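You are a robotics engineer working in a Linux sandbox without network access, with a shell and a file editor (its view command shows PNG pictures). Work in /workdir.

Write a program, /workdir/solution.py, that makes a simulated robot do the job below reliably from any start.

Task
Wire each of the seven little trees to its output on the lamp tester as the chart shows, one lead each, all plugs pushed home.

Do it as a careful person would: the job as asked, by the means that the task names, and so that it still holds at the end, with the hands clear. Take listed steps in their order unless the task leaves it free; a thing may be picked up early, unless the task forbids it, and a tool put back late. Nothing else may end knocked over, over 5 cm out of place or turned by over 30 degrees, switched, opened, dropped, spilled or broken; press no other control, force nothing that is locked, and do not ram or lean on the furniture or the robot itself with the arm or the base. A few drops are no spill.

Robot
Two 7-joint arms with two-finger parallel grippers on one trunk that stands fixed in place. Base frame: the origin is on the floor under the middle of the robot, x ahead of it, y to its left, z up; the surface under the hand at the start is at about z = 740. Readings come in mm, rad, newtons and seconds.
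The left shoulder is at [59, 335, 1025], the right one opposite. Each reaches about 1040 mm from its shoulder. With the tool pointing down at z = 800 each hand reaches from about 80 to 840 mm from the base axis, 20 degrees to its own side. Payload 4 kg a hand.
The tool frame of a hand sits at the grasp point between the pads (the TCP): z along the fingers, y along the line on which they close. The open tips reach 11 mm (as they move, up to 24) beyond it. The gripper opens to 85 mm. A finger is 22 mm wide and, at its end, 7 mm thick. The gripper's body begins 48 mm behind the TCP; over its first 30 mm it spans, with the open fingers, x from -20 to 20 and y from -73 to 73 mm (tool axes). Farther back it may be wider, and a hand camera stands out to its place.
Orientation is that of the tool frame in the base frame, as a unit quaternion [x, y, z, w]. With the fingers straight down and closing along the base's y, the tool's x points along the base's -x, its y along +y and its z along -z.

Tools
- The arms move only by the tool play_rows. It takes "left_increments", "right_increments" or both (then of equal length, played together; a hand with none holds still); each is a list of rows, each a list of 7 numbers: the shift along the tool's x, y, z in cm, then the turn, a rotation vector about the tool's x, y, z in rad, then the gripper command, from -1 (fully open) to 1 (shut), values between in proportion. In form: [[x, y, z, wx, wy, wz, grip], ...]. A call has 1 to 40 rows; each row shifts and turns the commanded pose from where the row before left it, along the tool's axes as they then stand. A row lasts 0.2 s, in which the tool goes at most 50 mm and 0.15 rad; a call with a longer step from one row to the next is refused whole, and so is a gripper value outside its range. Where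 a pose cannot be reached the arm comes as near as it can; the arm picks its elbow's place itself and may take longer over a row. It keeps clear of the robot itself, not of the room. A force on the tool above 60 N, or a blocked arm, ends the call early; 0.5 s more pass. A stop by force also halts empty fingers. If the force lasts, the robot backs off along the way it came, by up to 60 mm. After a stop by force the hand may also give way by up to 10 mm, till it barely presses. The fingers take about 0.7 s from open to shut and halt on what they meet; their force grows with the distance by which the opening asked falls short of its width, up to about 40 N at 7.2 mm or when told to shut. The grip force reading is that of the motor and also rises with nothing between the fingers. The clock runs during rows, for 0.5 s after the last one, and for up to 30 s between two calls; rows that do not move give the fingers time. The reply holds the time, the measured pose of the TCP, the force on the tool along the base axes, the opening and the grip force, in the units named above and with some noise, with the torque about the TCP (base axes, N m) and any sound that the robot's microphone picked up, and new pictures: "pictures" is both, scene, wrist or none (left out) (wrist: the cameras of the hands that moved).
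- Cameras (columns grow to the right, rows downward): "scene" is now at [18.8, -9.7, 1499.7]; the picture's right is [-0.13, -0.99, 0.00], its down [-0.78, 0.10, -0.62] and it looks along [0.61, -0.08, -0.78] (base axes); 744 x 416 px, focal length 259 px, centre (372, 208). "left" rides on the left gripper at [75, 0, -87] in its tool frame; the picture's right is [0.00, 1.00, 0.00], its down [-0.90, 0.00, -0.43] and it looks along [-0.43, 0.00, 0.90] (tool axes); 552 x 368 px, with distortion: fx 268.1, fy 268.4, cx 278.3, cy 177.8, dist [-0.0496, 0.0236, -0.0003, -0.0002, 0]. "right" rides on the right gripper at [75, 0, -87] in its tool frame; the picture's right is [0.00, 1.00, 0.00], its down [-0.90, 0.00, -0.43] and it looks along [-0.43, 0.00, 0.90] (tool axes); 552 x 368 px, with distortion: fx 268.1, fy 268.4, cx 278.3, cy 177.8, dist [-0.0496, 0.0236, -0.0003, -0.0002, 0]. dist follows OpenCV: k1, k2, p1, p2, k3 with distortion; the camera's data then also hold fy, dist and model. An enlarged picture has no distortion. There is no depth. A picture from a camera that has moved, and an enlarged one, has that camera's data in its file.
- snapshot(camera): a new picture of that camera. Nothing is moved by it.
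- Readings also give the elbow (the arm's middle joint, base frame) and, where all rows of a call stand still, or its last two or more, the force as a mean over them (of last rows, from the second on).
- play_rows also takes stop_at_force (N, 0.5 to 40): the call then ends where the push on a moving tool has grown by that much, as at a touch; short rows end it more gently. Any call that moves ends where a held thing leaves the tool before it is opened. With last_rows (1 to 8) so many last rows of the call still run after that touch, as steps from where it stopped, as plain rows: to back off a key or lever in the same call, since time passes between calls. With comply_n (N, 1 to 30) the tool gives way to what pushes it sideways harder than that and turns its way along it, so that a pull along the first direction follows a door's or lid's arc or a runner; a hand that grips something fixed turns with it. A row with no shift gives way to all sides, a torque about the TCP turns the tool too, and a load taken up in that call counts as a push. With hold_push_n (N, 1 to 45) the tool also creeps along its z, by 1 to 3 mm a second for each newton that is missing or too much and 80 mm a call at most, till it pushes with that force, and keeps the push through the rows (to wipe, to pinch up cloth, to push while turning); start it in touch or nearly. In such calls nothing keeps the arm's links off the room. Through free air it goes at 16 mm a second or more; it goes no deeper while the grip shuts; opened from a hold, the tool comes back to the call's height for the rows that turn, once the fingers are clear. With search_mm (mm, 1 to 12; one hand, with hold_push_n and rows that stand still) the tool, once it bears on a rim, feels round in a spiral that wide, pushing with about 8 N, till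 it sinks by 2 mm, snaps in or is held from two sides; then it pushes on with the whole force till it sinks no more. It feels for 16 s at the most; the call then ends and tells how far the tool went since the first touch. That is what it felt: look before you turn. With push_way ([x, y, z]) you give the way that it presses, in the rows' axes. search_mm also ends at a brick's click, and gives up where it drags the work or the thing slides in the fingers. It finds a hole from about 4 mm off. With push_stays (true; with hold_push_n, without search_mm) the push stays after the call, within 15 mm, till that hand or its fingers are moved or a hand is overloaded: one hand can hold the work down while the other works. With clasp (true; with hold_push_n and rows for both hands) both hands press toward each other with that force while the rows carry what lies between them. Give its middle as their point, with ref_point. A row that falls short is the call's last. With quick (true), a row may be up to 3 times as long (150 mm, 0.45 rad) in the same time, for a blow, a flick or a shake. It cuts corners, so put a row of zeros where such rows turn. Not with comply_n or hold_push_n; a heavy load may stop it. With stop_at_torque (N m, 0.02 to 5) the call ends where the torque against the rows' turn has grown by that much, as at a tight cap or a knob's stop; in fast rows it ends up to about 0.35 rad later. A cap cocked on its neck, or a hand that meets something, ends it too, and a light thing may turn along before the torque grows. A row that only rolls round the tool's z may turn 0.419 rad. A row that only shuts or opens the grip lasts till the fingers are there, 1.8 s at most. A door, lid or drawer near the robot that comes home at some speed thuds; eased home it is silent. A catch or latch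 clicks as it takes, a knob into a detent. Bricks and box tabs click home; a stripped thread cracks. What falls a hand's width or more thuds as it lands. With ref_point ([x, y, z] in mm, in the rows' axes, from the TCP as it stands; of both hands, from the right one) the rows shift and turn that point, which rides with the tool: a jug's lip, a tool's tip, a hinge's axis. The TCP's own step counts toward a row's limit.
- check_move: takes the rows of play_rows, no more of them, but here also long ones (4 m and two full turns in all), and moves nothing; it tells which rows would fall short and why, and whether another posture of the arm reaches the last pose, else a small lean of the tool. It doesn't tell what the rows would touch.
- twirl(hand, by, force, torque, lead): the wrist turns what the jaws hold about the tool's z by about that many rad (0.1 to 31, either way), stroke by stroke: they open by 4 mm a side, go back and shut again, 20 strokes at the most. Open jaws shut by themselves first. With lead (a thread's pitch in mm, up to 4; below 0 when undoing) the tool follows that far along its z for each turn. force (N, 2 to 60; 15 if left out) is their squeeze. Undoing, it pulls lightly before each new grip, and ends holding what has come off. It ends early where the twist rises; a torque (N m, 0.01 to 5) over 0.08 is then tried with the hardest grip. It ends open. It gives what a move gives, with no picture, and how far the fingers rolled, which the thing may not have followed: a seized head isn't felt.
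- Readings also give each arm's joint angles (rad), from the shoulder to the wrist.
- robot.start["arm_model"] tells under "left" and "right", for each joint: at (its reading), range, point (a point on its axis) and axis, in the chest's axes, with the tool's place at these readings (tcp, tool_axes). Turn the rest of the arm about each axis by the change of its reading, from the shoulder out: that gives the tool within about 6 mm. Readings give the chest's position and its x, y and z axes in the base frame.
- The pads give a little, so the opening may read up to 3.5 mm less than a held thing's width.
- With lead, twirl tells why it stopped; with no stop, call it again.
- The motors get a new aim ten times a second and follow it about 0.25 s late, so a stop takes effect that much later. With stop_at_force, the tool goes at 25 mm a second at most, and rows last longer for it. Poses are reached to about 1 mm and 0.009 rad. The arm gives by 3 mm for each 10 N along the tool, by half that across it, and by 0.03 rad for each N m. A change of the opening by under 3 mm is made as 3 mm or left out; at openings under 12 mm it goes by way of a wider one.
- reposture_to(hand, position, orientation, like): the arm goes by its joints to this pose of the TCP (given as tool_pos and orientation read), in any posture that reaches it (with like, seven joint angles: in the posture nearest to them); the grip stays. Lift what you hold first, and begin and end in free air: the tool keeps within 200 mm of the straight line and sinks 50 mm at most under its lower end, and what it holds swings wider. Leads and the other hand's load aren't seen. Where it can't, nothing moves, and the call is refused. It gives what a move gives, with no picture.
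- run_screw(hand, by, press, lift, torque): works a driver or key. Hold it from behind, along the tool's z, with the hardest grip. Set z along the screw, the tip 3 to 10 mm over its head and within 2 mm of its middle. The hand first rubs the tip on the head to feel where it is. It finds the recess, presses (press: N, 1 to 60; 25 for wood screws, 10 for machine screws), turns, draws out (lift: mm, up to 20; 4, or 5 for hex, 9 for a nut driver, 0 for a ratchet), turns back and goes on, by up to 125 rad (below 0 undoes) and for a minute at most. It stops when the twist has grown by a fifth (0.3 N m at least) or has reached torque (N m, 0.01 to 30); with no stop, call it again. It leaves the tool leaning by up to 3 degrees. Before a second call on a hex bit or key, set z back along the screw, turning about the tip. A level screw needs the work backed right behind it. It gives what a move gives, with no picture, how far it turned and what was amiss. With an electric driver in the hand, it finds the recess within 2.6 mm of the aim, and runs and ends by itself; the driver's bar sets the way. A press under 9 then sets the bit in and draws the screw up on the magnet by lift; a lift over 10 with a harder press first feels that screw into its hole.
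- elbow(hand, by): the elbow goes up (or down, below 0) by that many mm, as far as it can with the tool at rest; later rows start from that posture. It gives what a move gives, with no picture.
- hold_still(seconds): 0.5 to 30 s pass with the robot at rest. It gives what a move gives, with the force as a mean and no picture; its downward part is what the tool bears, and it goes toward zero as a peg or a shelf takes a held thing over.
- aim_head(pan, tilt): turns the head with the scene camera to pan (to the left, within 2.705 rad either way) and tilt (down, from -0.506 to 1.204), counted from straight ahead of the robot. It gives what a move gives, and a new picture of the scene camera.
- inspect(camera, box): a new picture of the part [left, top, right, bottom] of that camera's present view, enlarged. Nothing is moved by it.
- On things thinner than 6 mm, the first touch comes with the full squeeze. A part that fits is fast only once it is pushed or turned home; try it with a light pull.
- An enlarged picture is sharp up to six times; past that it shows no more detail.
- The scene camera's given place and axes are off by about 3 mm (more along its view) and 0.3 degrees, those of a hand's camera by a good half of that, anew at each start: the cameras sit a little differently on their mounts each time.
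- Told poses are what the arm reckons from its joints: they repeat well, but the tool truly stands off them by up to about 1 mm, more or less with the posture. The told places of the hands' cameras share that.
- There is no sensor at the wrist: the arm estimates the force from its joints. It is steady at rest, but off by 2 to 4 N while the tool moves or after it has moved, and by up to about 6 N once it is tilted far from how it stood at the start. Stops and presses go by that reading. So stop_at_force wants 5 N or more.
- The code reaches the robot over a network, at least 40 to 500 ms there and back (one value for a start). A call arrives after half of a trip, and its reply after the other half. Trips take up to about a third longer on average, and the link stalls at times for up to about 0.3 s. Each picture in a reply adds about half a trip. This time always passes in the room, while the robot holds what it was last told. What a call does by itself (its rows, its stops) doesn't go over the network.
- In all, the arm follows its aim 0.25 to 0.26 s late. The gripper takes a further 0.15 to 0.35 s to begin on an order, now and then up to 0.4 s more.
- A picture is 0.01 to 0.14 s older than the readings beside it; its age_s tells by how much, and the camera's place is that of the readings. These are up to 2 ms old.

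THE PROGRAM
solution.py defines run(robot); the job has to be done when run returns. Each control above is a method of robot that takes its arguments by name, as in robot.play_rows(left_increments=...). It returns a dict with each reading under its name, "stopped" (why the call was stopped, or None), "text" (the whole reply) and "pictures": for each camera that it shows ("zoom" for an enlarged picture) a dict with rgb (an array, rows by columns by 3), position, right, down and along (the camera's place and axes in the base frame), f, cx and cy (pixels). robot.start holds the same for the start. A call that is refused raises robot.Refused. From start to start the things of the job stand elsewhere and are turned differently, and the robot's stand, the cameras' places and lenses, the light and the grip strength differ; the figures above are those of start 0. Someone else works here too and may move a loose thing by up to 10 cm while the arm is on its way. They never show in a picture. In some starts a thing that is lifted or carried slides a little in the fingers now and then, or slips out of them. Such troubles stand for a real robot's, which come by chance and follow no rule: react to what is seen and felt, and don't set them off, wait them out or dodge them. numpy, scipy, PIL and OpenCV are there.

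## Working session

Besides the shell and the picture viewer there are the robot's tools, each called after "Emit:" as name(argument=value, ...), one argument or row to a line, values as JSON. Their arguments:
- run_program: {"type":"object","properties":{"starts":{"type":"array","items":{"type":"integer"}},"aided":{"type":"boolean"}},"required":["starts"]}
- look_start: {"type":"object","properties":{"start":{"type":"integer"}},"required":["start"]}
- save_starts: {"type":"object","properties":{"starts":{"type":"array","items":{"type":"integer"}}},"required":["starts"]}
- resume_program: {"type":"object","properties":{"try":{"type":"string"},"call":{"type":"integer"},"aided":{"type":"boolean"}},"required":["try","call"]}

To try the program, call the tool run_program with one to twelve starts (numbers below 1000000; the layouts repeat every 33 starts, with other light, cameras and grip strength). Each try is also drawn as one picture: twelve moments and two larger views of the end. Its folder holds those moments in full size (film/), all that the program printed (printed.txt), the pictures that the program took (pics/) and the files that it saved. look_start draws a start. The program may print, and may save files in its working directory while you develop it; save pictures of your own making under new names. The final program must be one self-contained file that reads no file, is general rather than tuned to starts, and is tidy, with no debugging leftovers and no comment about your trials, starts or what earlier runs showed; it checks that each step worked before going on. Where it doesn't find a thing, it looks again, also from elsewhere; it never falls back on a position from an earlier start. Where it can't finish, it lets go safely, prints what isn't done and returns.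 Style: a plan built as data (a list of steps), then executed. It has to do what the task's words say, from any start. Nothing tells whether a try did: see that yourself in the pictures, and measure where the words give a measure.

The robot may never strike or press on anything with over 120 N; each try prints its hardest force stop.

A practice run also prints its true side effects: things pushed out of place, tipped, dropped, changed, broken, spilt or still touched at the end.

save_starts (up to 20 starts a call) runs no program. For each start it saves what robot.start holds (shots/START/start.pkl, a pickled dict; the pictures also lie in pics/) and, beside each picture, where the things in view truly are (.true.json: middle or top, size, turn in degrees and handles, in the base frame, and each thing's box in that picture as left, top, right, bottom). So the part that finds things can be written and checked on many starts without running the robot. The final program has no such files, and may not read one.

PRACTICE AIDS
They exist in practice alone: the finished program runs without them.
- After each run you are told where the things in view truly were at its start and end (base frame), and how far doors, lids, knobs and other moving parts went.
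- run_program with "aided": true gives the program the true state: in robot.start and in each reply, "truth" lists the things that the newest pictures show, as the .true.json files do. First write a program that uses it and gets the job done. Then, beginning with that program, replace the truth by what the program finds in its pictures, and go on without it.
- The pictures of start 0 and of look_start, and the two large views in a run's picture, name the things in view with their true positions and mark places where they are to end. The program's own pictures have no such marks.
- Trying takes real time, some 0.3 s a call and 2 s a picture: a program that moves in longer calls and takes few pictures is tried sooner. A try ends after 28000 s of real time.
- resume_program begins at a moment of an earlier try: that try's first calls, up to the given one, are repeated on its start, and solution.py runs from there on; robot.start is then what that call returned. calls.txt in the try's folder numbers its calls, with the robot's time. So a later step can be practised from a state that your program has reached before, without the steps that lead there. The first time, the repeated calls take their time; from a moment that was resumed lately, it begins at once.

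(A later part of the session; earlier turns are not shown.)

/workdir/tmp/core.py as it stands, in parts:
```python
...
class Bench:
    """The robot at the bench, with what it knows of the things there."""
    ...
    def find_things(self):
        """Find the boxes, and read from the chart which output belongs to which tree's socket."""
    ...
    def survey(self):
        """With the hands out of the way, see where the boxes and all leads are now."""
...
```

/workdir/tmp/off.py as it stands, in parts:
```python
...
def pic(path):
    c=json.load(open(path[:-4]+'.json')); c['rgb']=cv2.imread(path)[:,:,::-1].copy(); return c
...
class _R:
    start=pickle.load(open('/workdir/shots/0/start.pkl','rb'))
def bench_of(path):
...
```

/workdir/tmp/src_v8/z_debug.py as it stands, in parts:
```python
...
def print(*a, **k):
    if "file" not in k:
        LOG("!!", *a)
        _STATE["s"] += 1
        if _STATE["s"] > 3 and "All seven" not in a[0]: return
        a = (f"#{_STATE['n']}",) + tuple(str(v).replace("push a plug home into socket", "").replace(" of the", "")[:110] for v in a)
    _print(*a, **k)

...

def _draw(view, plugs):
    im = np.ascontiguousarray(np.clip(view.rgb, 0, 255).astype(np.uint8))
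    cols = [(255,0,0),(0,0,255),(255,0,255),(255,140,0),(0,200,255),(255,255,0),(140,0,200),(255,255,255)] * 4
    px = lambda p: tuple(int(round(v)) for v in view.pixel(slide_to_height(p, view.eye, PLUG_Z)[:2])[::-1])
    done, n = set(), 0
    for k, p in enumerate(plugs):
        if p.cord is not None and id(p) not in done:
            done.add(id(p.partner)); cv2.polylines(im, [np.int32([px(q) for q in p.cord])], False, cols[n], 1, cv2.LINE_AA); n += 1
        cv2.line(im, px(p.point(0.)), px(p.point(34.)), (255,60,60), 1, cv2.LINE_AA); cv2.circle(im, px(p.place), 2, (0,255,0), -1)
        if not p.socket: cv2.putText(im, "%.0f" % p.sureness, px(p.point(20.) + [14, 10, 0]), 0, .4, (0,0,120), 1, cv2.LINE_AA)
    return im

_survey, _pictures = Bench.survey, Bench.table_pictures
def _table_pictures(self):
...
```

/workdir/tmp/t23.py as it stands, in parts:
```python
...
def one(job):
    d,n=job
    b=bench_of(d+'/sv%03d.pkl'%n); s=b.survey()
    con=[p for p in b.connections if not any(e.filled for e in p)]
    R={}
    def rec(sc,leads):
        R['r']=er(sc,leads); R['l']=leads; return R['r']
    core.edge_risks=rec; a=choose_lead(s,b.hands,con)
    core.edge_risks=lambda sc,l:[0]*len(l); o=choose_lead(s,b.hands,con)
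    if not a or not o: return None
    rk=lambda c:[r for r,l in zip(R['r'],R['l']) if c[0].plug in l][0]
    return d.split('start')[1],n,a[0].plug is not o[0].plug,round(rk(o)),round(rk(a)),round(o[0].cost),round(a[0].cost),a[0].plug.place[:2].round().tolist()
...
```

Emit:
run_program(
  starts=[20,21,22,23,24,25,26,27,28,29,30,31],
)

```text
start 20: the program ran to its end; ended at 1512 s after 636 calls; force stops 0; side effects: none; picture: runs/040_start20/film.png
truly, at the start (base frame, mm): test lead middle [641.0, 216.0, 743.0]; lead plug middle [643.0, 459.0, 747.0], turned 1.0 degrees; lead plug middle [598.0, -22.0, 747.0], turned 163.0 degrees; test lead middle [658.0, 8.0, 742.0]; lead plug middle [669.0, 251.0, 747.0], turned 177.0 degrees; lead plug middle [648.0, -236.0, 747.0], turned -2.0 degrees; test lead middle [582.0, 93.0, 743.0]; lead plug middle [572.0, 336.0, 747.0], turned 3.0 degrees; lead plug middle [590.0, -151.0, 747.0], turned -179.0 degrees; test lead middle [604.0, -120.0, 743.0]; lead plug middle [612.0, 124.0, 747.0], turned -2.0 degrees; lead plug middle [594.0, -364.0, 747.0], turned 177.0 degrees; test lead middle [563.0, 20.0, 742.0]; lead plug middle [556.0, 264.0, 747.0], turned -179.0 degrees; lead plug middle [571.0, -224.0, 747.0], turned 2.0 degrees; test lead middle [668.0, -141.0, 743.0]
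truly, at the end (base frame, mm): test lead middle [634.0, 210.0, 751.0]; lead plug middle [735.0, 55.0, 770.0], turned -91.0 degrees; test lead middle [638.0, 138.0, 750.0]; lead plug middle [733.0, -21.0, 770.0], turned -91.0 degrees; lead plug middle [737.0, 299.0, 770.0], turned -91.0 degrees; test lead middle [615.0, 183.0, 751.0]; lead plug middle [736.0, 93.0, 770.0], turned -91.0 degrees; test lead middle [680.0, -236.0, 760.0]; lead plug middle [596.0, -242.0, 751.0], turned 84.0 degrees; lead plug middle [731.0, -135.0, 770.0], turned -94.0 degrees; test lead middle [633.0, -135.0, 756.0]; lead plug middle [737.0, -225.0, 770.0], turned -89.0 degrees; lead plug middle [734.0, 17.0, 770.0], turned -92.0 degrees; test lead middle [631.0, -218.0, 757.0]; lead plug middle [737.0, -349.0, 770.0], turned -89.0 degrees; lead plug middle [733.0, -59.0, 770.0], turned -92.0 degrees
push a plug home into socket 4 of the long trough: the cord is not where it was
push a plug home into socket 4 of the long trough: the cord is not where it was
push a plug home into socket 2 of the short trough: the cord is caught or has slipped
push a plug home into socket 2 of the short trough: the cord is caught or has slipped
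push a plug home into socket 2 of the short trough: the fingers did not close on one cord
push a plug home into socket 2 of the short trough: the fingers did not close on one cord
push a plug home into socket 2 of the short trough: the cord is caught or has slipped
push a plug home into socket 2 of the short trough: the cord is caught or has slipped
push a plug home into socket 2 of the short trough: the cord is not where it was
push a plug home into socket 2 of the short trough: the fingers did not close on the plug alone
push a plug home into socket 2 of the short trough: the fingers could not slide to the plug
Not done: push a plug home into socket 2 of the short trough

start 21: the program ran to its end; ended at 981 s after 388 calls; force stops 0; side effects: none; picture: runs/040_start21/film.png
truly, at the start (base frame, mm): test lead middle [428.0, -14.0, 743.0]; lead plug middle [415.0, 230.0, 747.0], turned -177.0 degrees; lead plug middle [442.0, -257.0, 747.0], turned 4.0 degrees; test lead middle [366.0, -47.0, 742.0]; lead plug middle [352.0, 197.0, 747.0], turned -177.0 degrees; lead plug middle [381.0, -290.0, 747.0], turned 4.0 degrees; test lead middle [546.0, -20.0, 743.0]; lead plug middle [529.0, 222.0, 747.0], turned 7.0 degrees; lead plug middle [557.0, -264.0, 747.0], turned -176.0 degrees; test lead middle [469.0, -164.0, 743.0]; lead plug middle [453.0, 80.0, 747.0], turned 4.0 degrees; lead plug middle [483.0, -407.0, 747.0], turned -177.0 degrees; test lead middle [496.0, 160.0, 742.0]; lead plug middle [492.0, 404.0, 747.0], turned -179.0 degrees; lead plug middle [502.0, -84.0, 747.0], turned 2.0 degrees; test lead middle [532.0, -102.0, 743.0]
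truly, at the end (base frame, mm): test lead middle [492.0, 48.0, 752.0]; lead plug middle [587.0, -109.0, 770.0], turned 89.0 degrees; lead plug middle [587.0, 174.0, 770.0], turned 91.0 degrees; test lead middle [462.0, -226.0, 752.0]; lead plug middle [587.0, -302.0, 770.0], turned 90.0 degrees; lead plug middle [587.0, -147.0, 770.0], turned 91.0 degrees; test lead middle [464.0, 149.0, 751.0]; lead plug middle [587.0, 81.0, 770.0], turned -89.0 degrees; lead plug middle [587.0, 236.0, 770.0], turned 94.0 degrees; test lead middle [471.0, -114.0, 751.0]; lead plug middle [587.0, -240.0, 770.0], turned 87.0 degrees; lead plug middle [587.0, 5.0, 770.0], turned 91.0 degrees; test lead middle [487.0, 198.0, 751.0]; lead plug middle [587.0, 43.0, 770.0], turned -86.0 degrees; lead plug middle [587.0, 360.0, 770.0], turned 93.0 degrees; test lead middle [482.0, -216.0, 752.0]
All seven trees are wired.

start 22: the program ran to its end; ended at 893 s after 354 calls; force stops 0; side effects: none; picture: runs/040_start22/film.png
truly, at the start (base frame, mm): test lead middle [433.0, 72.0, 743.0]; lead plug middle [432.0, 316.0, 747.0], turned 180.0 degrees; lead plug middle [435.0, -172.0, 747.0], turned 1.0 degrees; test lead middle [455.0, -98.0, 742.0]; lead plug middle [437.0, 145.0, 747.0], turned -176.0 degrees; lead plug middle [474.0, -341.0, 747.0], turned 5.0 degrees; test lead middle [490.0, 45.0, 743.0]; lead plug middle [506.0, 289.0, 747.0], turned -3.0 degrees; lead plug middle [472.0, -198.0, 747.0], turned 175.0 degrees; test lead middle [609.0, -39.0, 756.0]; lead plug middle [678.0, 180.0, 807.0], turned -23.0 degrees; lead plug middle [592.0, -277.0, 747.0], turned -179.0 degrees; test lead middle [556.0, 47.0, 742.0]; lead plug middle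 [565.0, 291.0, 747.0], turned 177.0 degrees; lead plug middle [548.0, -196.0, 747.0], turned -1.0 degrees; test lead middle [577.0, -104.0, 743.0]
truly, at the end (base frame, mm): test lead middle [512.0, 164.0, 752.0]; lead plug middle [637.0, 86.0, 770.0], turned 90.0 degrees; lead plug middle [637.0, 236.0, 770.0], turned 91.0 degrees; test lead middle [521.0, -109.0, 750.0]; lead plug middle [637.0, -236.0, 770.0], turned -83.0 degrees; lead plug middle [637.0, 10.0, 770.0], turned -91.0 degrees; test lead middle [541.0, 132.0, 750.0]; lead plug middle [637.0, -28.0, 770.0], turned -88.0 degrees; lead plug middle [637.0, 298.0, 770.0], turned -96.0 degrees; test lead middle [564.0, 43.0, 755.0]; lead plug middle [637.0, 174.0, 770.0], turned 87.0 degrees; lead plug middle [637.0, -104.0, 770.0], turned -91.0 degrees; test lead middle [513.0, -231.0, 752.0]; lead plug middle [637.0, -298.0, 770.0], turned 79.0 degrees; lead plug middle [637.0, -142.0, 770.0], turned -92.0 degrees; test lead middle [530.0, -215.0, 754.0]
All seven trees are wired.

start 23: the program ran to its end; ended at 964 s after 369 calls; force stops 0; side effects: none; picture: runs/040_start23/film.png
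truly, at the start (base frame, mm): test lead middle [486.0, -59.0, 743.0]; lead plug middle [497.0, 185.0, 747.0], turned 177.0 degrees; lead plug middle [476.0, -302.0, 747.0], turned -2.0 degrees; test lead middle [457.0, -175.0, 742.0]; lead plug middle [449.0, 69.0, 747.0], turned -179.0 degrees; lead plug middle [465.0, -419.0, 747.0], turned 2.0 degrees; test lead middle [540.0, -25.0, 744.0]; lead plug middle [546.0, 219.0, 747.0], turned -2.0 degrees; lead plug middle [529.0, -268.0, 747.0], turned -172.0 degrees; test lead middle [536.0, -146.0, 743.0]; lead plug middle [512.0, 95.0, 747.0], turned 4.0 degrees; lead plug middle [571.0, -386.0, 747.0], turned -174.0 degrees; test lead middle [616.0, 35.0, 744.0]; lead plug middle [621.0, 278.0, 747.0], turned 178.0 degrees; lead plug middle [670.0, -196.0, 747.0], turned 30.0 degrees; test lead middle [621.0, -226.0, 743.0]
truly, at the end (base frame, mm): test lead middle [563.0, 58.0, 752.0]; lead plug middle [687.0, -9.0, 770.0], turned -70.0 degrees; lead plug middle [687.0, 142.0, 770.0], turned 92.0 degrees; test lead middle [562.0, -303.0, 752.0]; lead plug middle [687.0, -390.0, 770.0], turned 90.0 degrees; lead plug middle [687.0, -237.0, 770.0], turned 91.0 degrees; test lead middle [580.0, -60.0, 750.0]; lead plug middle [687.0, -199.0, 770.0], turned -90.0 degrees; lead plug middle [687.0, 80.0, 770.0], turned -91.0 degrees; test lead middle [571.0, -210.0, 751.0]; lead plug middle [687.0, -328.0, 770.0], turned 87.0 degrees; lead plug middle [687.0, -85.0, 770.0], turned -117.0 degrees; test lead middle [588.0, 107.0, 752.0]; lead plug middle [687.0, -47.0, 770.0], turned -90.0 degrees; lead plug middle [687.0, 266.0, 770.0], turned -90.0 degrees; test lead middle [580.0, -307.0, 752.0]
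All seven trees are wired.

start 24: the program ran to its end; ended at 934 s after 385 calls; force stops 0; side effects: none; picture: runs/040_start24/film.png
truly, at the start (base frame, mm): test lead middle [480.0, -36.0, 743.0]; lead plug middle [504.0, 207.0, 747.0], turned 174.0 degrees; lead plug middle [458.0, -279.0, 747.0], turned -5.0 degrees; test lead middle [552.0, -262.0, 742.0]; lead plug middle [513.0, -21.0, 747.0], turned -171.0 degrees; lead plug middle [593.0, -503.0, 747.0], turned 10.0 degrees; test lead middle [598.0, -67.0, 743.0]; lead plug middle [609.0, 177.0, 747.0], turned -2.0 degrees; lead plug middle [584.0, -310.0, 747.0], turned 174.0 degrees; test lead middle [680.0, -109.0, 743.0]; lead plug middle [671.0, 133.0, 747.0], turned 11.0 degrees; lead plug middle [673.0, -352.0, 747.0], turned 179.0 degrees; test lead middle [592.0, 51.0, 743.0]; lead plug middle [606.0, 294.0, 747.0], turned 177.0 degrees; lead plug middle [553.0, -188.0, 747.0], turned -24.0 degrees; test lead middle [572.0, -148.0, 743.0]
truly, at the end (base frame, mm): test lead middle [592.0, 157.0, 750.0]; lead plug middle [687.0, -2.0, 770.0], turned 87.0 degrees; lead plug middle [687.0, 302.0, 770.0], turned 91.0 degrees; test lead middle [561.0, -262.0, 752.0]; lead plug middle [687.0, -342.0, 770.0], turned 90.0 degrees; lead plug middle [687.0, -192.0, 770.0], turned 91.0 degrees; test lead middle [572.0, -169.0, 751.0]; lead plug middle [687.0, -280.0, 770.0], turned 88.0 degrees; lead plug middle [687.0, -40.0, 770.0], turned 91.0 degrees; test lead middle [579.0, -260.0, 752.0]; lead plug middle [687.0, -404.0, 770.0], turned 88.0 degrees; lead plug middle [687.0, -116.0, 770.0], turned 91.0 degrees; test lead middle [563.0, 99.0, 751.0]; lead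 plug middle [687.0, 178.0, 770.0], turned -88.0 degrees; lead plug middle [687.0, 36.0, 770.0], turned 91.0 degrees; test lead middle [579.0, -25.0, 750.0]
All seven trees are wired.

start 25: the program ran to its end; ended at 940 s after 380 calls; force stops 0; side effects: none; picture: runs/040_start25/film.png
truly, at the start (base frame, mm): test lead middle [299.0, 96.0, 743.0]; lead plug middle [300.0, 340.0, 747.0], turned 179.0 degrees; lead plug middle [300.0, -148.0, 747.0], turned 1.0 degrees; test lead middle [366.0, -25.0, 743.0]; lead plug middle [364.0, 219.0, 747.0], turned -3.0 degrees; lead plug middle [368.0, -269.0, 747.0], turned 180.0 degrees; test lead middle [373.0, 121.0, 743.0]; lead plug middle [362.0, 364.0, 747.0], turned 3.0 degrees; lead plug middle [374.0, -124.0, 747.0], turned 179.0 degrees; test lead middle [417.0, -124.0, 743.0]; lead plug middle [416.0, 120.0, 747.0], turned 1.0 degrees; lead plug middle [416.0, -368.0, 747.0], turned 179.0 degrees; test lead middle [399.0, 52.0, 742.0]; lead plug middle [412.0, 296.0, 747.0], turned 176.0 degrees; lead plug middle [387.0, -192.0, 747.0], turned -3.0 degrees; test lead middle [520.0, -23.0, 743.0]
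truly, at the end (base frame, mm): test lead middle [412.0, -215.0, 751.0]; lead plug middle [537.0, -292.0, 770.0], turned 86.0 degrees; lead plug middle [537.0, -139.0, 770.0], turned 91.0 degrees; test lead middle [432.0, -206.0, 752.0]; lead plug middle [537.0, -354.0, 770.0], turned -90.0 degrees; lead plug middle [537.0, -64.0, 770.0], turned -90.0 degrees; test lead middle [416.0, 147.0, 751.0]; lead plug middle [537.0, 88.0, 770.0], turned -89.0 degrees; lead plug middle [537.0, 237.0, 770.0], turned 144.0 degrees; test lead middle [429.0, 45.0, 749.0]; lead plug middle [537.0, -101.0, 770.0], turned -88.0 degrees; lead plug middle [537.0, 175.0, 770.0], turned 94.0 degrees; test lead middle [439.0, 136.0, 751.0]; lead plug middle [537.0, -25.0, 770.0], turned 88.0 degrees; lead plug middle [537.0, 299.0, 770.0], turned 92.0 degrees; test lead middle [422.0, -117.0, 750.0]
All seven trees are wired.

start 26: the program ran to its end; ended at 923 s after 368 calls; force stops 0; side effects: none; picture: runs/040_start26/film.png
truly, at the start (base frame, mm): test lead middle [364.0, 159.0, 743.0]; lead plug middle [408.0, 399.0, 747.0], turned 169.0 degrees; lead plug middle [321.0, -81.0, 747.0], turned -10.0 degrees; test lead middle [309.0, -33.0, 742.0]; lead plug middle [305.0, 211.0, 747.0], turned -179.0 degrees; lead plug middle [315.0, -277.0, 747.0], turned 2.0 degrees; test lead middle [447.0, 12.0, 743.0]; lead plug middle [489.0, 251.0, 747.0], turned 179.0 degrees; lead plug middle [420.0, -228.0, 747.0], turned 1.0 degrees; test lead middle [396.0, -140.0, 743.0]; lead plug middle [413.0, 103.0, 747.0], turned -4.0 degrees; lead plug middle [377.0, -384.0, 747.0], turned 175.0 degrees; test lead middle [447.0, 84.0, 742.0]; lead plug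 middle [453.0, 328.0, 747.0], turned 179.0 degrees; lead plug middle [445.0, -159.0, 747.0], turned -1.0 degrees; test lead middle [515.0, -202.0, 743.0]
truly, at the end (base frame, mm): test lead middle [442.0, 130.0, 750.0]; lead plug middle [537.0, -28.0, 770.0], turned 89.0 degrees; lead plug middle [537.0, 297.0, 770.0], turned 92.0 degrees; test lead middle [411.0, -217.0, 751.0]; lead plug middle [537.0, -292.0, 770.0], turned 85.0 degrees; lead plug middle [537.0, -142.0, 770.0], turned 92.0 degrees; test lead middle [413.0, 158.0, 751.0]; lead plug middle [537.0, 86.0, 770.0], turned 89.0 degrees; lead plug middle [537.0, 235.0, 770.0], turned 93.0 degrees; test lead middle [421.0, -111.0, 751.0]; lead plug middle [537.0, -230.0, 770.0], turned -86.0 degrees; lead plug middle [537.0, 10.0, 770.0], turned -91.0 degrees; test lead middle [429.0, -207.0, 752.0]; lead plug middle [537.0, -354.0, 770.0], turned 88.0 degrees; lead plug middle [537.0, -66.0, 770.0], turned -96.0 degrees; test lead middle [432.0, 23.0, 750.0]
All seven trees are wired.

start 27: the program ran to its end; ended at 1657 s after 728 calls; force stops 0; side effects: none; picture: runs/040_start27/film.png
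truly, at the start (base frame, mm): test lead middle [407.0, 33.0, 743.0]; lead plug middle [404.0, 277.0, 747.0], turned -180.0 degrees; lead plug middle [411.0, -211.0, 747.0], turned 1.0 degrees; test lead middle [437.0, -81.0, 742.0]; lead plug middle [448.0, 163.0, 747.0], turned 177.0 degrees; lead plug middle [428.0, -324.0, 747.0], turned -2.0 degrees; test lead middle [481.0, 34.0, 743.0]; lead plug middle [482.0, 278.0, 747.0], turned 0.0 degrees; lead plug middle [478.0, -210.0, 747.0], turned 179.0 degrees; test lead middle [519.0, -68.0, 743.0]; lead plug middle [510.0, 176.0, 747.0], turned 3.0 degrees; lead plug middle [526.0, -312.0, 747.0], turned -179.0 degrees; test lead middle [530.0, 36.0, 742.0]; lead plug middle [523.0, 280.0, 747.0], turned -179.0 degrees; lead plug middle [531.0, -208.0, 747.0], turned -4.0 degrees; test lead middle [551.0, -143.0, 743.0]
truly, at the end (base frame, mm): test lead middle [524.0, -279.0, 752.0]; lead plug middle [636.0, -405.0, 770.0], turned 89.0 degrees; lead plug middle [637.0, -141.0, 770.0], turned 91.0 degrees; test lead middle [517.0, 82.0, 751.0]; lead plug middle [637.0, 11.0, 770.0], turned -89.0 degrees; test lead middle [551.0, 72.0, 752.0]; lead plug middle [637.0, -103.0, 770.0], turned -89.0 degrees; test lead middle [536.0, -24.0, 749.0]; lead plug middle [637.0, -179.0, 770.0], turned -89.0 degrees; test lead middle [539.0, -149.0, 754.0]; lead plug middle [571.0, -134.0, 747.0], turned 173.0 degrees; lead plug middle [637.0, -27.0, 770.0], turned 90.0 degrees; test lead middle [522.0, -192.0, 754.0]; lead plug middle [634.0, -281.0, 770.0], turned -84.0 degrees; lead plug middle [637.0, -65.0, 770.0], turned -92.0 degrees; test lead middle [525.0, -194.0, 755.0]
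push a plug home into socket 2 of the tester: the fingers did not close on the plug alone
push a plug home into socket 2 of the tester: the fingers did not close on the plug alone
push a plug home into socket 5 of the tester: the fingers could not slide to the plug
push a plug home into socket 5 of the tester: the fingers could not slide to the plug
push a plug home into socket 2 of the short trough: the cord is caught or has slipped
push a plug home into socket 1 of the long trough: the fingers did not close on one cord
push a plug home into socket 2 of the short trough: the pin did not find socket 2 of the short trough
push a plug home into socket 1 of the long trough: the cord is caught or has slipped
push a plug home into socket 1 of the long trough: the fingers did not close on one cord
push a plug home into socket 2 of the short trough: the cord is caught or has slipped
push a plug home into socket 2 of the short trough: the fingers did not close on the plug alone
Not done: push a plug home into socket 1 of the long trough
Not done: push a plug home into socket 2 of the short trough

start 28: the program ran to its end; ended at 996 s after 353 calls; force stops 0; side effects: none; picture: runs/040_start28/film.png
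truly, at the start (base frame, mm): test lead middle [357.0, 164.0, 742.0]; lead plug middle [384.0, 406.0, 747.0], turned 173.0 degrees; lead plug middle [332.0, -79.0, 747.0], turned -4.0 degrees; test lead middle [341.0, -168.0, 743.0]; lead plug middle [314.0, 70.0, 747.0], turned -154.0 degrees; lead plug middle [338.0, -412.0, 747.0], turned -1.0 degrees; test lead middle [459.0, 12.0, 743.0]; lead plug middle [466.0, 256.0, 747.0], turned -1.0 degrees; lead plug middle [450.0, -232.0, 747.0], turned 177.0 degrees; test lead middle [382.0, -70.0, 743.0]; lead plug middle [346.0, 172.0, 747.0], turned 3.0 degrees; lead plug middle [413.0, -311.0, 747.0], turned -173.0 degrees; test lead middle [446.0, 104.0, 742.0]; lead plug middle [450.0, 348.0, 747.0], turned 179.0 degrees; lead plug middle [444.0, -140.0, 747.0], turned 0.0 degrees; test lead middle [479.0, -158.0, 744.0]
truly, at the end (base frame, mm): test lead middle [414.0, 157.0, 751.0]; lead plug middle [537.0, 86.0, 770.0], turned -89.0 degrees; lead plug middle [537.0, 237.0, 770.0], turned -95.0 degrees; test lead middle [430.0, -207.0, 753.0]; lead plug middle [537.0, -354.0, 770.0], turned -90.0 degrees; lead plug middle [537.0, -66.0, 770.0], turned -90.0 degrees; test lead middle [430.0, 32.0, 750.0]; lead plug middle [537.0, -104.0, 770.0], turned -87.0 degrees; lead plug middle [537.0, 175.0, 770.0], turned 92.0 degrees; test lead middle [424.0, -96.0, 752.0]; lead plug middle [537.0, -230.0, 770.0], turned -89.0 degrees; lead plug middle [537.0, 10.0, 770.0], turned -90.0 degrees; test lead middle [443.0, 125.0, 752.0]; lead plug middle [537.0, -28.0, 770.0], turned -82.0 degrees; lead plug middle [537.0, 299.0, 770.0], turned 91.0 degrees; test lead middle [412.0, -224.0, 752.0]
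All seven trees are wired.

start 29: the program ran to its end; ended at 1044 s after 413 calls; force stops 0; side effects: none; picture: runs/040_start29/film.png
truly, at the start (base frame, mm): test lead middle [402.0, 103.0, 743.0]; lead plug middle [403.0, 347.0, 747.0], turned 179.0 degrees; lead plug middle [403.0, -141.0, 747.0], turned 0.0 degrees; test lead middle [508.0, -77.0, 743.0]; lead plug middle [564.0, 160.0, 747.0], turned 172.0 degrees; lead plug middle [453.0, -315.0, 747.0], turned -13.0 degrees; test lead middle [434.0, 28.0, 743.0]; lead plug middle [459.0, 270.0, 747.0], turned -5.0 degrees; lead plug middle [408.0, -215.0, 747.0], turned 173.0 degrees; test lead middle [519.0, -233.0, 743.0]; lead plug middle [516.0, 11.0, 747.0], turned -8.0 degrees; lead plug middle [523.0, -477.0, 747.0], turned 180.0 degrees; test lead middle [547.0, 57.0, 742.0]; lead plug middle [555.0, 301.0, 747.0], turned 178.0 degrees; lead plug middle [543.0, -187.0, 747.0], turned -1.0 degrees; test lead middle [533.0, -130.0, 743.0]
truly, at the end (base frame, mm): test lead middle [511.0, 113.0, 752.0]; lead plug middle [637.0, 38.0, 770.0], turned -89.0 degrees; lead plug middle [637.0, 181.0, 770.0], turned 93.0 degrees; test lead middle [534.0, 145.0, 752.0]; lead plug middle [637.0, 0.0, 770.0], turned 89.0 degrees; lead plug middle [637.0, 305.0, 770.0], turned 91.0 degrees; test lead middle [529.0, -13.0, 751.0]; lead plug middle [637.0, -152.0, 770.0], turned -89.0 degrees; lead plug middle [637.0, 119.0, 770.0], turned -92.0 degrees; test lead middle [531.0, -260.0, 755.0]; lead plug middle [637.0, -408.0, 770.0], turned -92.0 degrees; lead plug middle [637.0, -114.0, 770.0], turned 89.0 degrees; test lead middle [512.0, -279.0, 752.0]; lead plug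 middle [637.0, -345.0, 770.0], turned 90.0 degrees; lead plug middle [637.0, -190.0, 770.0], turned 96.0 degrees; test lead middle [521.0, -158.0, 750.0]
All seven trees are wired.

start 30: the program ran to its end; ended at 878 s after 354 calls; force stops 0; side effects: none; picture: runs/040_start30/film.png
truly, at the start (base frame, mm): test lead middle [468.0, 12.0, 744.0]; lead plug middle [431.0, 250.0, 747.0], turned 20.0 degrees; lead plug middle [471.0, -232.0, 747.0], turned -179.0 degrees; test lead middle [432.0, -155.0, 742.0]; lead plug middle [455.0, 88.0, 747.0], turned -178.0 degrees; lead plug middle [404.0, -397.0, 747.0], turned -5.0 degrees; test lead middle [441.0, 82.0, 743.0]; lead plug middle [473.0, 324.0, 747.0], turned -3.0 degrees; lead plug middle [377.0, -150.0, 747.0], turned 151.0 degrees; test lead middle [495.0, -118.0, 743.0]; lead plug middle [517.0, 125.0, 747.0], turned -5.0 degrees; lead plug middle [471.0, -361.0, 747.0], turned 174.0 degrees; test lead middle [540.0, 37.0, 742.0]; lead plug middle [538.0, 281.0, 747.0], turned 180.0 degrees; lead plug middle [543.0, -207.0, 747.0], turned 1.0 degrees; test lead middle [574.0, -45.0, 743.0]
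truly, at the end (base frame, mm): test lead middle [513.0, 157.0, 752.0]; lead plug middle [637.0, 86.0, 770.0], turned -89.0 degrees; lead plug middle [637.0, 237.0, 770.0], turned -92.0 degrees; test lead middle [512.0, -220.0, 751.0]; lead plug middle [637.0, -300.0, 770.0], turned 89.0 degrees; lead plug middle [637.0, -142.0, 770.0], turned -94.0 degrees; test lead middle [530.0, 24.0, 750.0]; lead plug middle [637.0, -104.0, 770.0], turned -89.0 degrees; lead plug middle [637.0, 175.0, 770.0], turned 93.0 degrees; test lead middle [531.0, -210.0, 752.0]; lead plug middle [637.0, -362.0, 770.0], turned 88.0 degrees; lead plug middle [637.0, -66.0, 770.0], turned 91.0 degrees; test lead middle [541.0, 128.0, 752.0]; lead plug middle [637.0, -28.0, 770.0], turned 89.0 degrees; lead plug middle [637.0, 299.0, 770.0], turned 93.0 degrees; test lead middle [523.0, -120.0, 751.0]
All seven trees are wired.

start 31: the program ran to its end; ended at 928 s after 360 calls; force stops 0; side effects: none; picture: runs/040_start31/film.png
truly, at the start (base frame, mm): test lead middle [426.0, 143.0, 742.0]; lead plug middle [473.0, 382.0, 747.0], turned 170.0 degrees; lead plug middle [378.0, -95.0, 747.0], turned -9.0 degrees; test lead middle [401.0, -79.0, 743.0]; lead plug middle [375.0, 163.0, 747.0], turned 8.0 degrees; lead plug middle [402.0, -323.0, 747.0], turned 178.0 degrees; test lead middle [430.0, 81.0, 743.0]; lead plug middle [430.0, 324.0, 747.0], turned -2.0 degrees; lead plug middle [425.0, -163.0, 747.0], turned 179.0 degrees; test lead middle [471.0, -202.0, 743.0]; lead plug middle [468.0, 42.0, 747.0], turned 1.0 degrees; lead plug middle [472.0, -446.0, 747.0], turned 180.0 degrees; test lead middle [484.0, -5.0, 742.0]; lead plug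 middle [485.0, 239.0, 747.0], turned 179.0 degrees; lead plug middle [485.0, -249.0, 747.0], turned 1.0 degrees; test lead middle [563.0, -247.0, 743.0]
truly, at the end (base frame, mm): test lead middle [485.0, 156.0, 751.0]; lead plug middle [587.0, -3.0, 770.0], turned -86.0 degrees; lead plug middle [587.0, 305.0, 770.0], turned 92.0 degrees; test lead middle [477.0, -255.0, 752.0]; lead plug middle [587.0, -398.0, 770.0], turned 88.0 degrees; lead plug middle [587.0, -117.0, 770.0], turned 91.0 degrees; test lead middle [464.0, 98.0, 752.0]; lead plug middle [587.0, 35.0, 770.0], turned 90.0 degrees; lead plug middle [587.0, 181.0, 770.0], turned 90.0 degrees; test lead middle [470.0, -164.0, 751.0]; lead plug middle [587.0, -274.0, 770.0], turned 85.0 degrees; lead plug middle [587.0, -41.0, 770.0], turned -91.0 degrees; test lead middle [478.0, -26.0, 749.0]; lead plug middle [587.0, -155.0, 770.0], turned 86.0 degrees; lead plug middle [587.0, 119.0, 770.0], turned 92.0 degrees; test lead middle [462.0, -269.0, 752.0]
All seven trees are wired.
```

```bash
cd /workdir; ls runs/040_start20 runs/040_start20/film; ls runs/040_start20/pics | grep png | head -20; ls runs/040_start20/pics | wc -l; head -12 runs/040_start20/calls.txt | cut -c1-220; cat tmp/sv.py
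```

```text
runs/040_start20:
calls.txt
film
film.png
pics
printed.txt
solution.py

runs/040_start20/film:
00_0s.png
01_44s.png
02_82s.png
03_157s.png
04_222s.png
05_369s.png
06_518s.png
07_761s.png
08_891s.png
09_1098s.png
10_1283s.png
11_1512s.png
000_left.png
000_right.png
000_scene.png
004_scene.png
005_zoom.png
006_zoom.png
007_zoom.png
008_zoom.png
009_zoom.png
018_zoom.png
019_zoom.png
029_zoom.png
030_zoom.png
038_zoom.png
039_zoom.png
048_zoom.png
049_zoom.png
057_zoom.png
058_zoom.png
059_right.png
310
1 3.4 s play_rows
2 6.8 s play_rows
3 7.9 s aim_head
4 8.1 s inspect
5 8.2 s inspect
6 9.4 s inspect
7 9.9 s inspect
8 10.1 s inspect
9 15.6 s play_rows
10 19.7 s play_rows
11 20.9 s play_rows
12 22.9 s play_rows
import sys,cv2,numpy as np
# sv.py cols scale files : survey overlays, cropped
cols=int(sys.argv[1]); k=float(sys.argv[2]); ims=[]
for f in sys.argv[3:]:
    i=cv2.imread('/workdir/runs/'+f+('' if '.' in f else '.jpg'))[20:,70:-70].copy(); cv2.putText(i,f,(3,i.shape[0]-6),0,.55,(0,255,255),1); ims.append(cv2.resize(i,None,fx=k,fy=k,interpolation=cv2.INTER_AREA))
while len(ims)%cols: ims.append(ims[0]*0)
cv2.imwrite('/workdir/tmp/m.png',np.vstack([np.hstack(ims[r:r+cols]) for r in range(0,len(ims),cols)]))
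```

View /workdir/runs/040_start20/film.png

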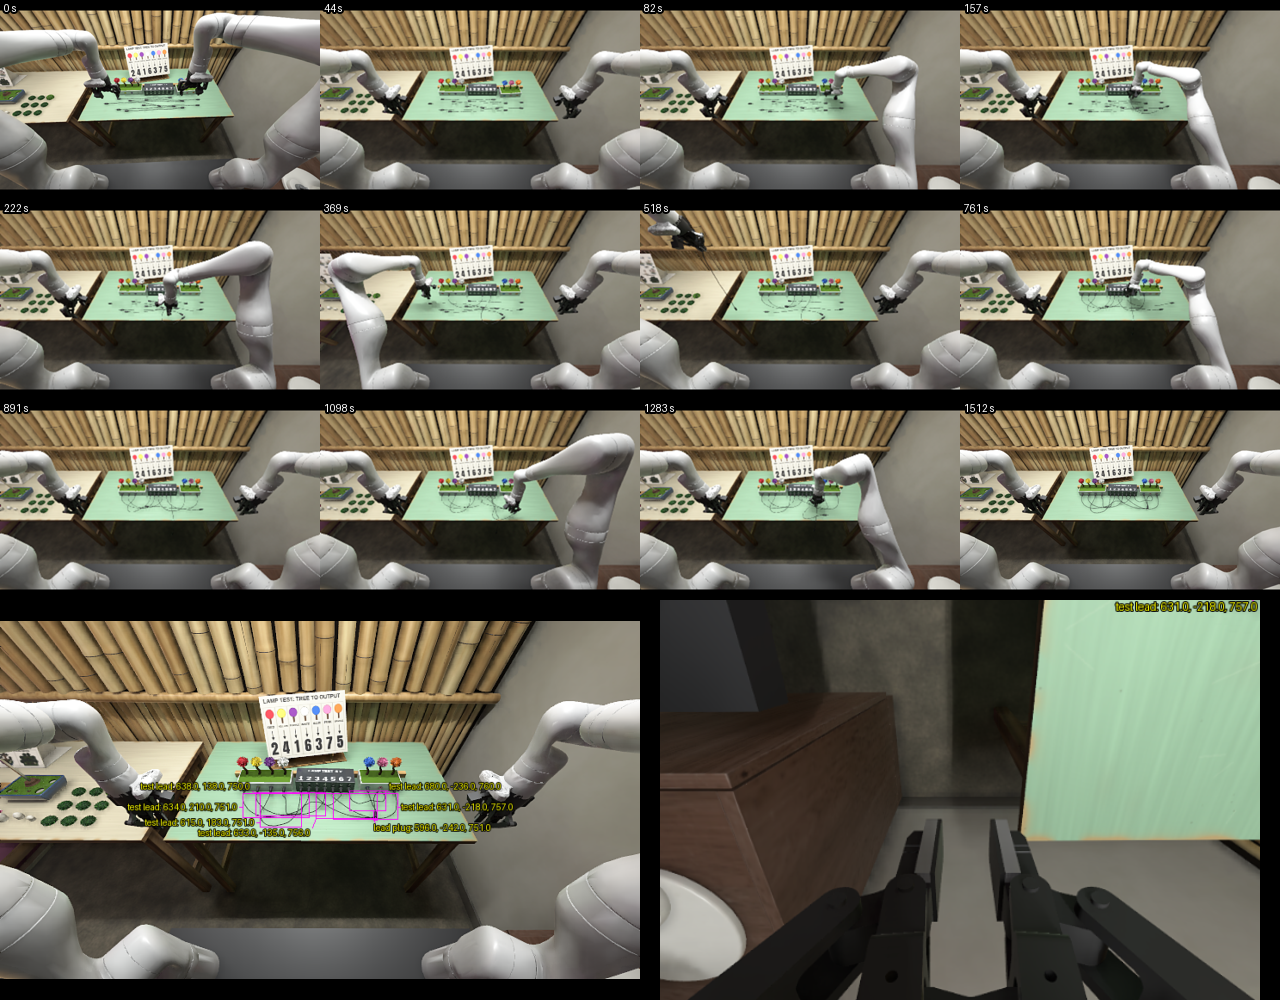

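```bash
cd /workdir/tmp; cat > replay.py <<'X'
# replay.py run : rebuild svNNN.pkl/.jpg from the pictures of a run of the final build
from off import *
exec(open('/workdir/src/z_debug.py').read().split('def _draw')[1].split('_survey, _pictures')[0].join(['def _draw','']))
core.LOG=lambda *a:None
for run in sys.argv[1:]:
    d='/workdir/runs/'+run; Z=sorted(glob.glob(d+'/pics/*_zoom.png')); num=lambda f:int(os.path.basename(f)[:3])
    class R(_R if False else object):
        start=pickle.load(open('/workdir/shots/0/start.pkl','rb'))
        class Refused(Exception): pass
        k=0
        def aim_head(s,**k): return {'pictures':{'scene':pic(d+'/pics/004_scene.png')}}
        def inspect(s,**k): s.k+=1; return {'pictures':{'zoom':pic(Z[s.k-1])}}
    r=R(); b=Bench(r)
    for h in b.hands: h.park=lambda:None
    b.find_things(); tp=b.table_pictures
    def keep(): b.cams=tp(); return b.cams
    b.table_pictures=keep
    while r.k<len(Z):
        for box in b.boxes: box.filled=set(range(box.count)); box.steady=True
        s=b.survey(); n=num(Z[r.k-1])-1
        for box in b.boxes: box.snapped=set(box.filled); box.steady=True
        im=_draw(s.view,s.plugs); cv2.imwrite(d+'/sv%03d.jpg'%n,im[:,:,::-1])
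        pickle.dump(dict(cams=b.cams,boxes=[dict(vars(x)) for x in b.boxes],middle=b.middle,head=b.head,wired=[[(b.boxes.index(q.box),q.index) for q in w] for w in b.connections],hands=[(0,0.)]*2,err=vars(b.head_error)),open(d+'/sv%03d.pkl'%n,'wb'))
        print(n,sum(len(x.filled) for x in b.boxes),len(s.plugs),end=' | ')
    print()
X
python replay.py 040_start20 & python replay.py 040_start27 > r27.txt; wait; cat r27.txt
```

```text
8 0 14 | 18 0 14 | 29 0 14 | 38 0 14 | 48 0 14 | 57 0 14 | 90 1 14 | 103 1 14 | 116 1 14 | 123 1 14 | 129 1 14 | 160 2 14 | 185 3 14 | 213 4 14 | 236 5 14 | 265 6 14 | 287 7 14 | 314 8 13 | 336 9 13 | 363 10 13 | 375 10 13 | 386 10 13 | 398 10 13 | 420 11 13 | 445 12 13 | 456 12 13 | 468 12 13 | 482 12 13 | 497 12 13 | 508 12 13 | 521 12 13 | 532 12 13 | 544 12 13 | 554 12 13 | 564 12 13 | 578 12 13 | 586 12 13 | 593 12 13 | 607 12 13 | 618 12 13 | 631 12 13 | 654 13 13 | 667 13 14 | 673 13 14 | 685 13 14 | 696 13 14 | 
8 0 14 | 17 0 14 | 26 0 14 | 35 0 14 | 45 0 14 | 54 0 14 | 90 1 14 | 117 2 14 | 146 3 14 | 169 4 14 | 182 4 14 | 196 4 13 | 241 5 14 | 249 5 14 | 261 5 14 | 272 5 14 | 284 5 14 | 296 5 14 | 322 6 14 | 344 7 14 | 370 8 14 | 391 9 14 | 402 9 14 | 412 9 14 | 440 10 14 | 462 11 14 | 473 11 14 | 499 12 14 | 512 12 14 | 523 12 14 | 535 12 14 | 549 12 14 | 556 12 14 | 564 12 14 | 574 12 14 | 585 12 14 | 597 12 14 | 608 12 14 | 630 12 14 | 641 12 12 | 653 12 13 | 665 12 14 | 676 12 13 | 687 12 14 | 694 12 14 | 706 12 14 | 716 12 14 | 729 12 14 | 737 12 14 | 745 12 14 | 752 12 14 | 764 12 14 | 776 12 13 | 788 12 13 | 
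```

```bash
cd /workdir; python tmp/sv.py 2 0.72 $(for n in 057 090 103 116 129 160 185 213; do echo 040_start20/sv$n; done); cp tmp/m.png tmp/m1.png; python tmp/sv.py 2 0.72 $(for n in 236 265 287 314 336 363 445 696; do echo 040_start20/sv$n; done)
```

```text
(no output)
```

View /workdir/tmp/m1.png

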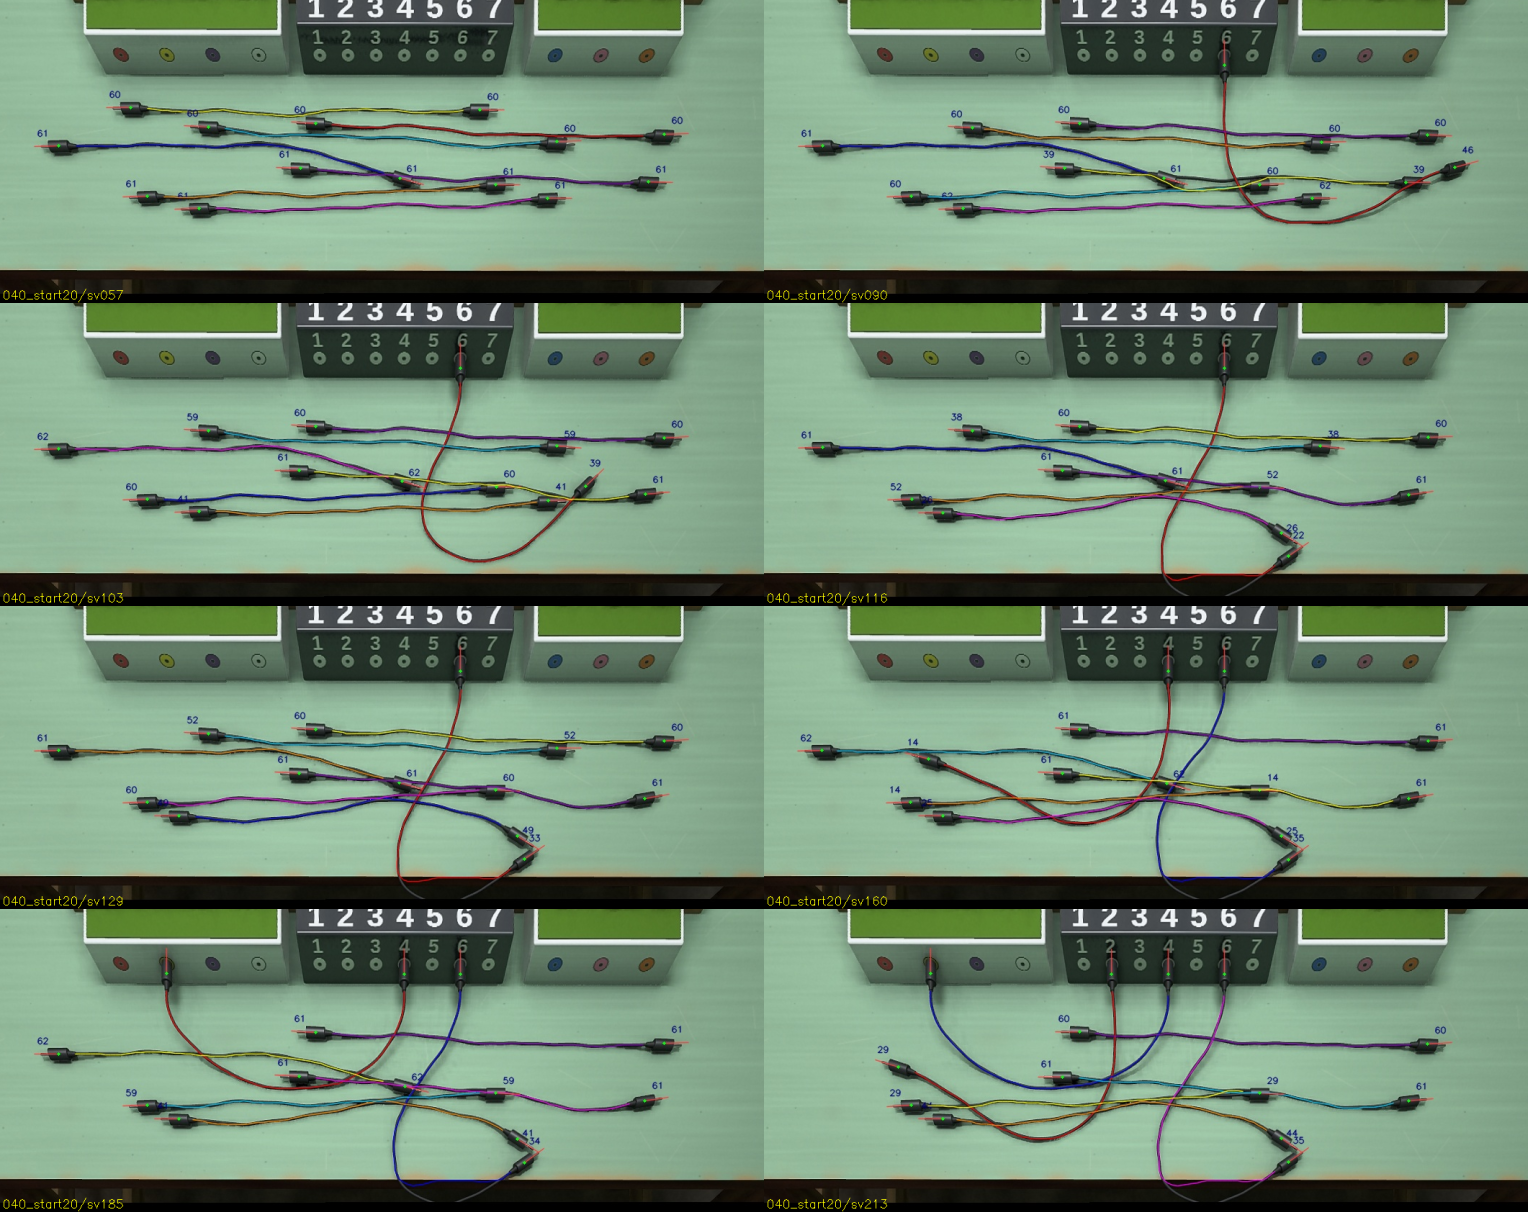

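View /workdir/tmp/m.png

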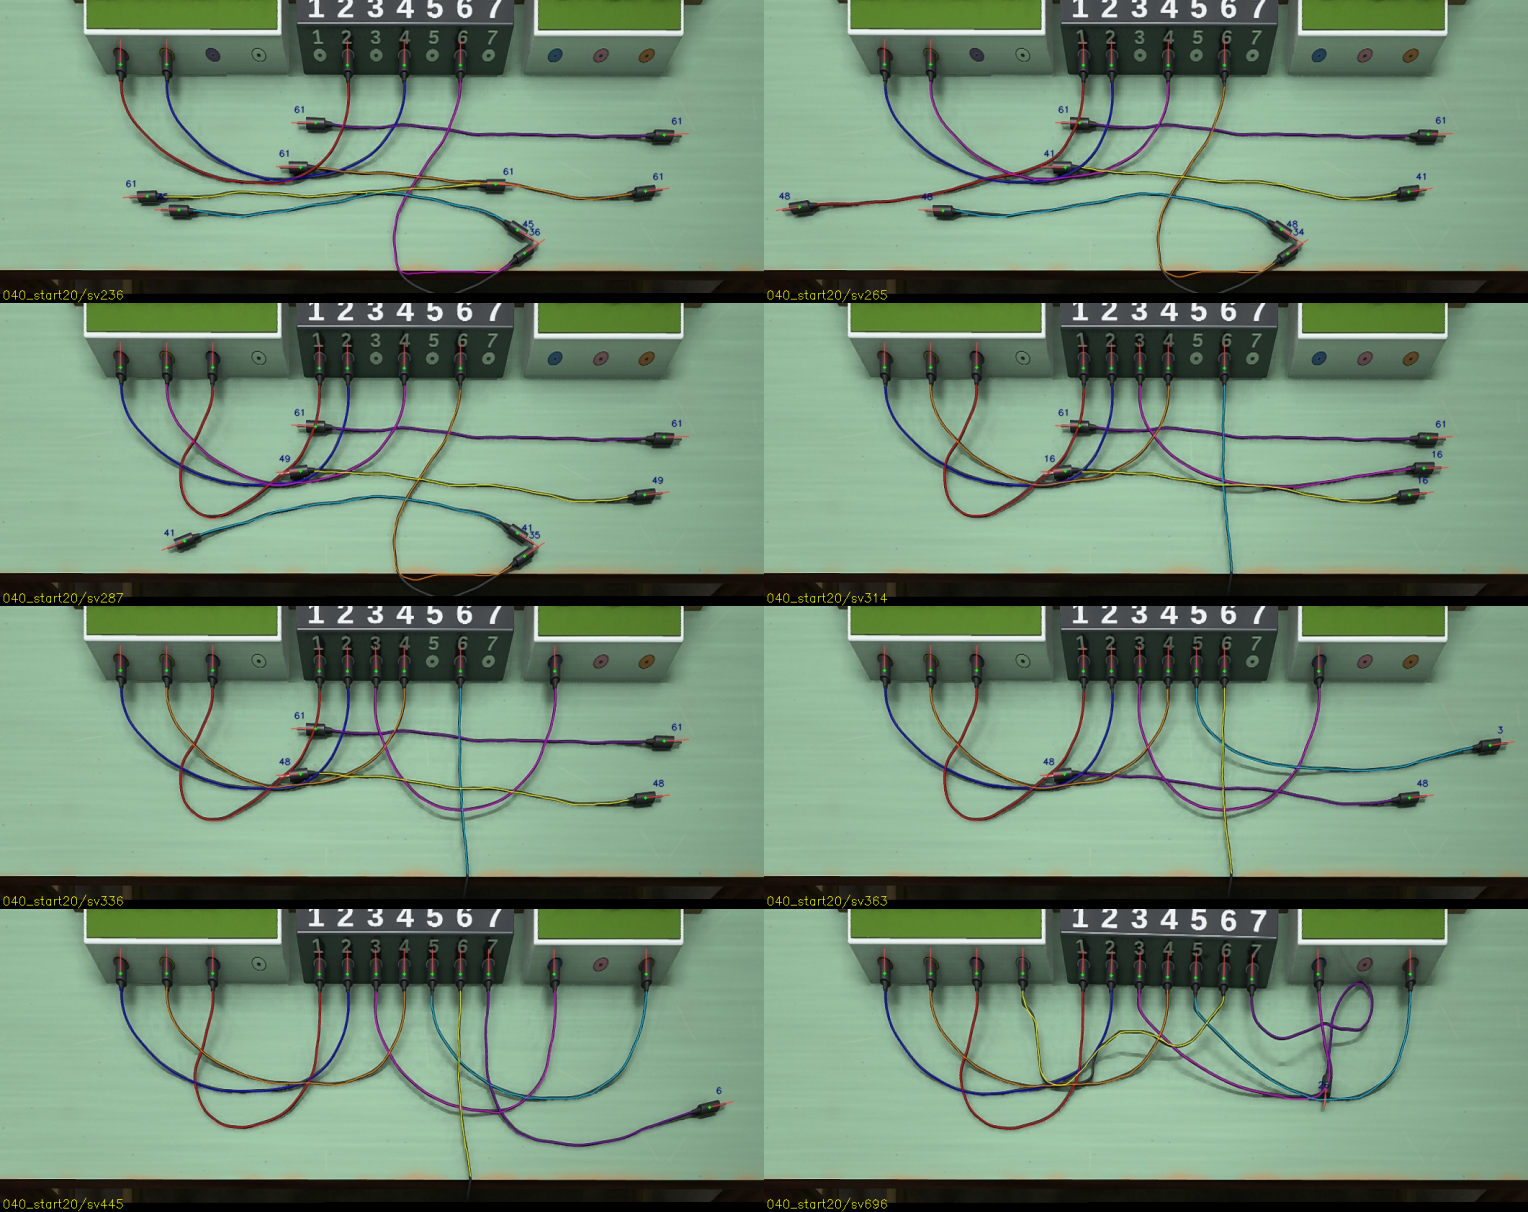

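```bash
cd /workdir; python tmp/sv.py 2 0.72 $(for n in 054 090 117 146 169 182 196 241; do echo 040_start27/sv$n; done); cp tmp/m.png tmp/m1.png; python tmp/sv.py 2 0.72 $(for n in 249 261 272 296 344 391 499 788; do echo 040_start27/sv$n; done)
```

```text
(no output)
```

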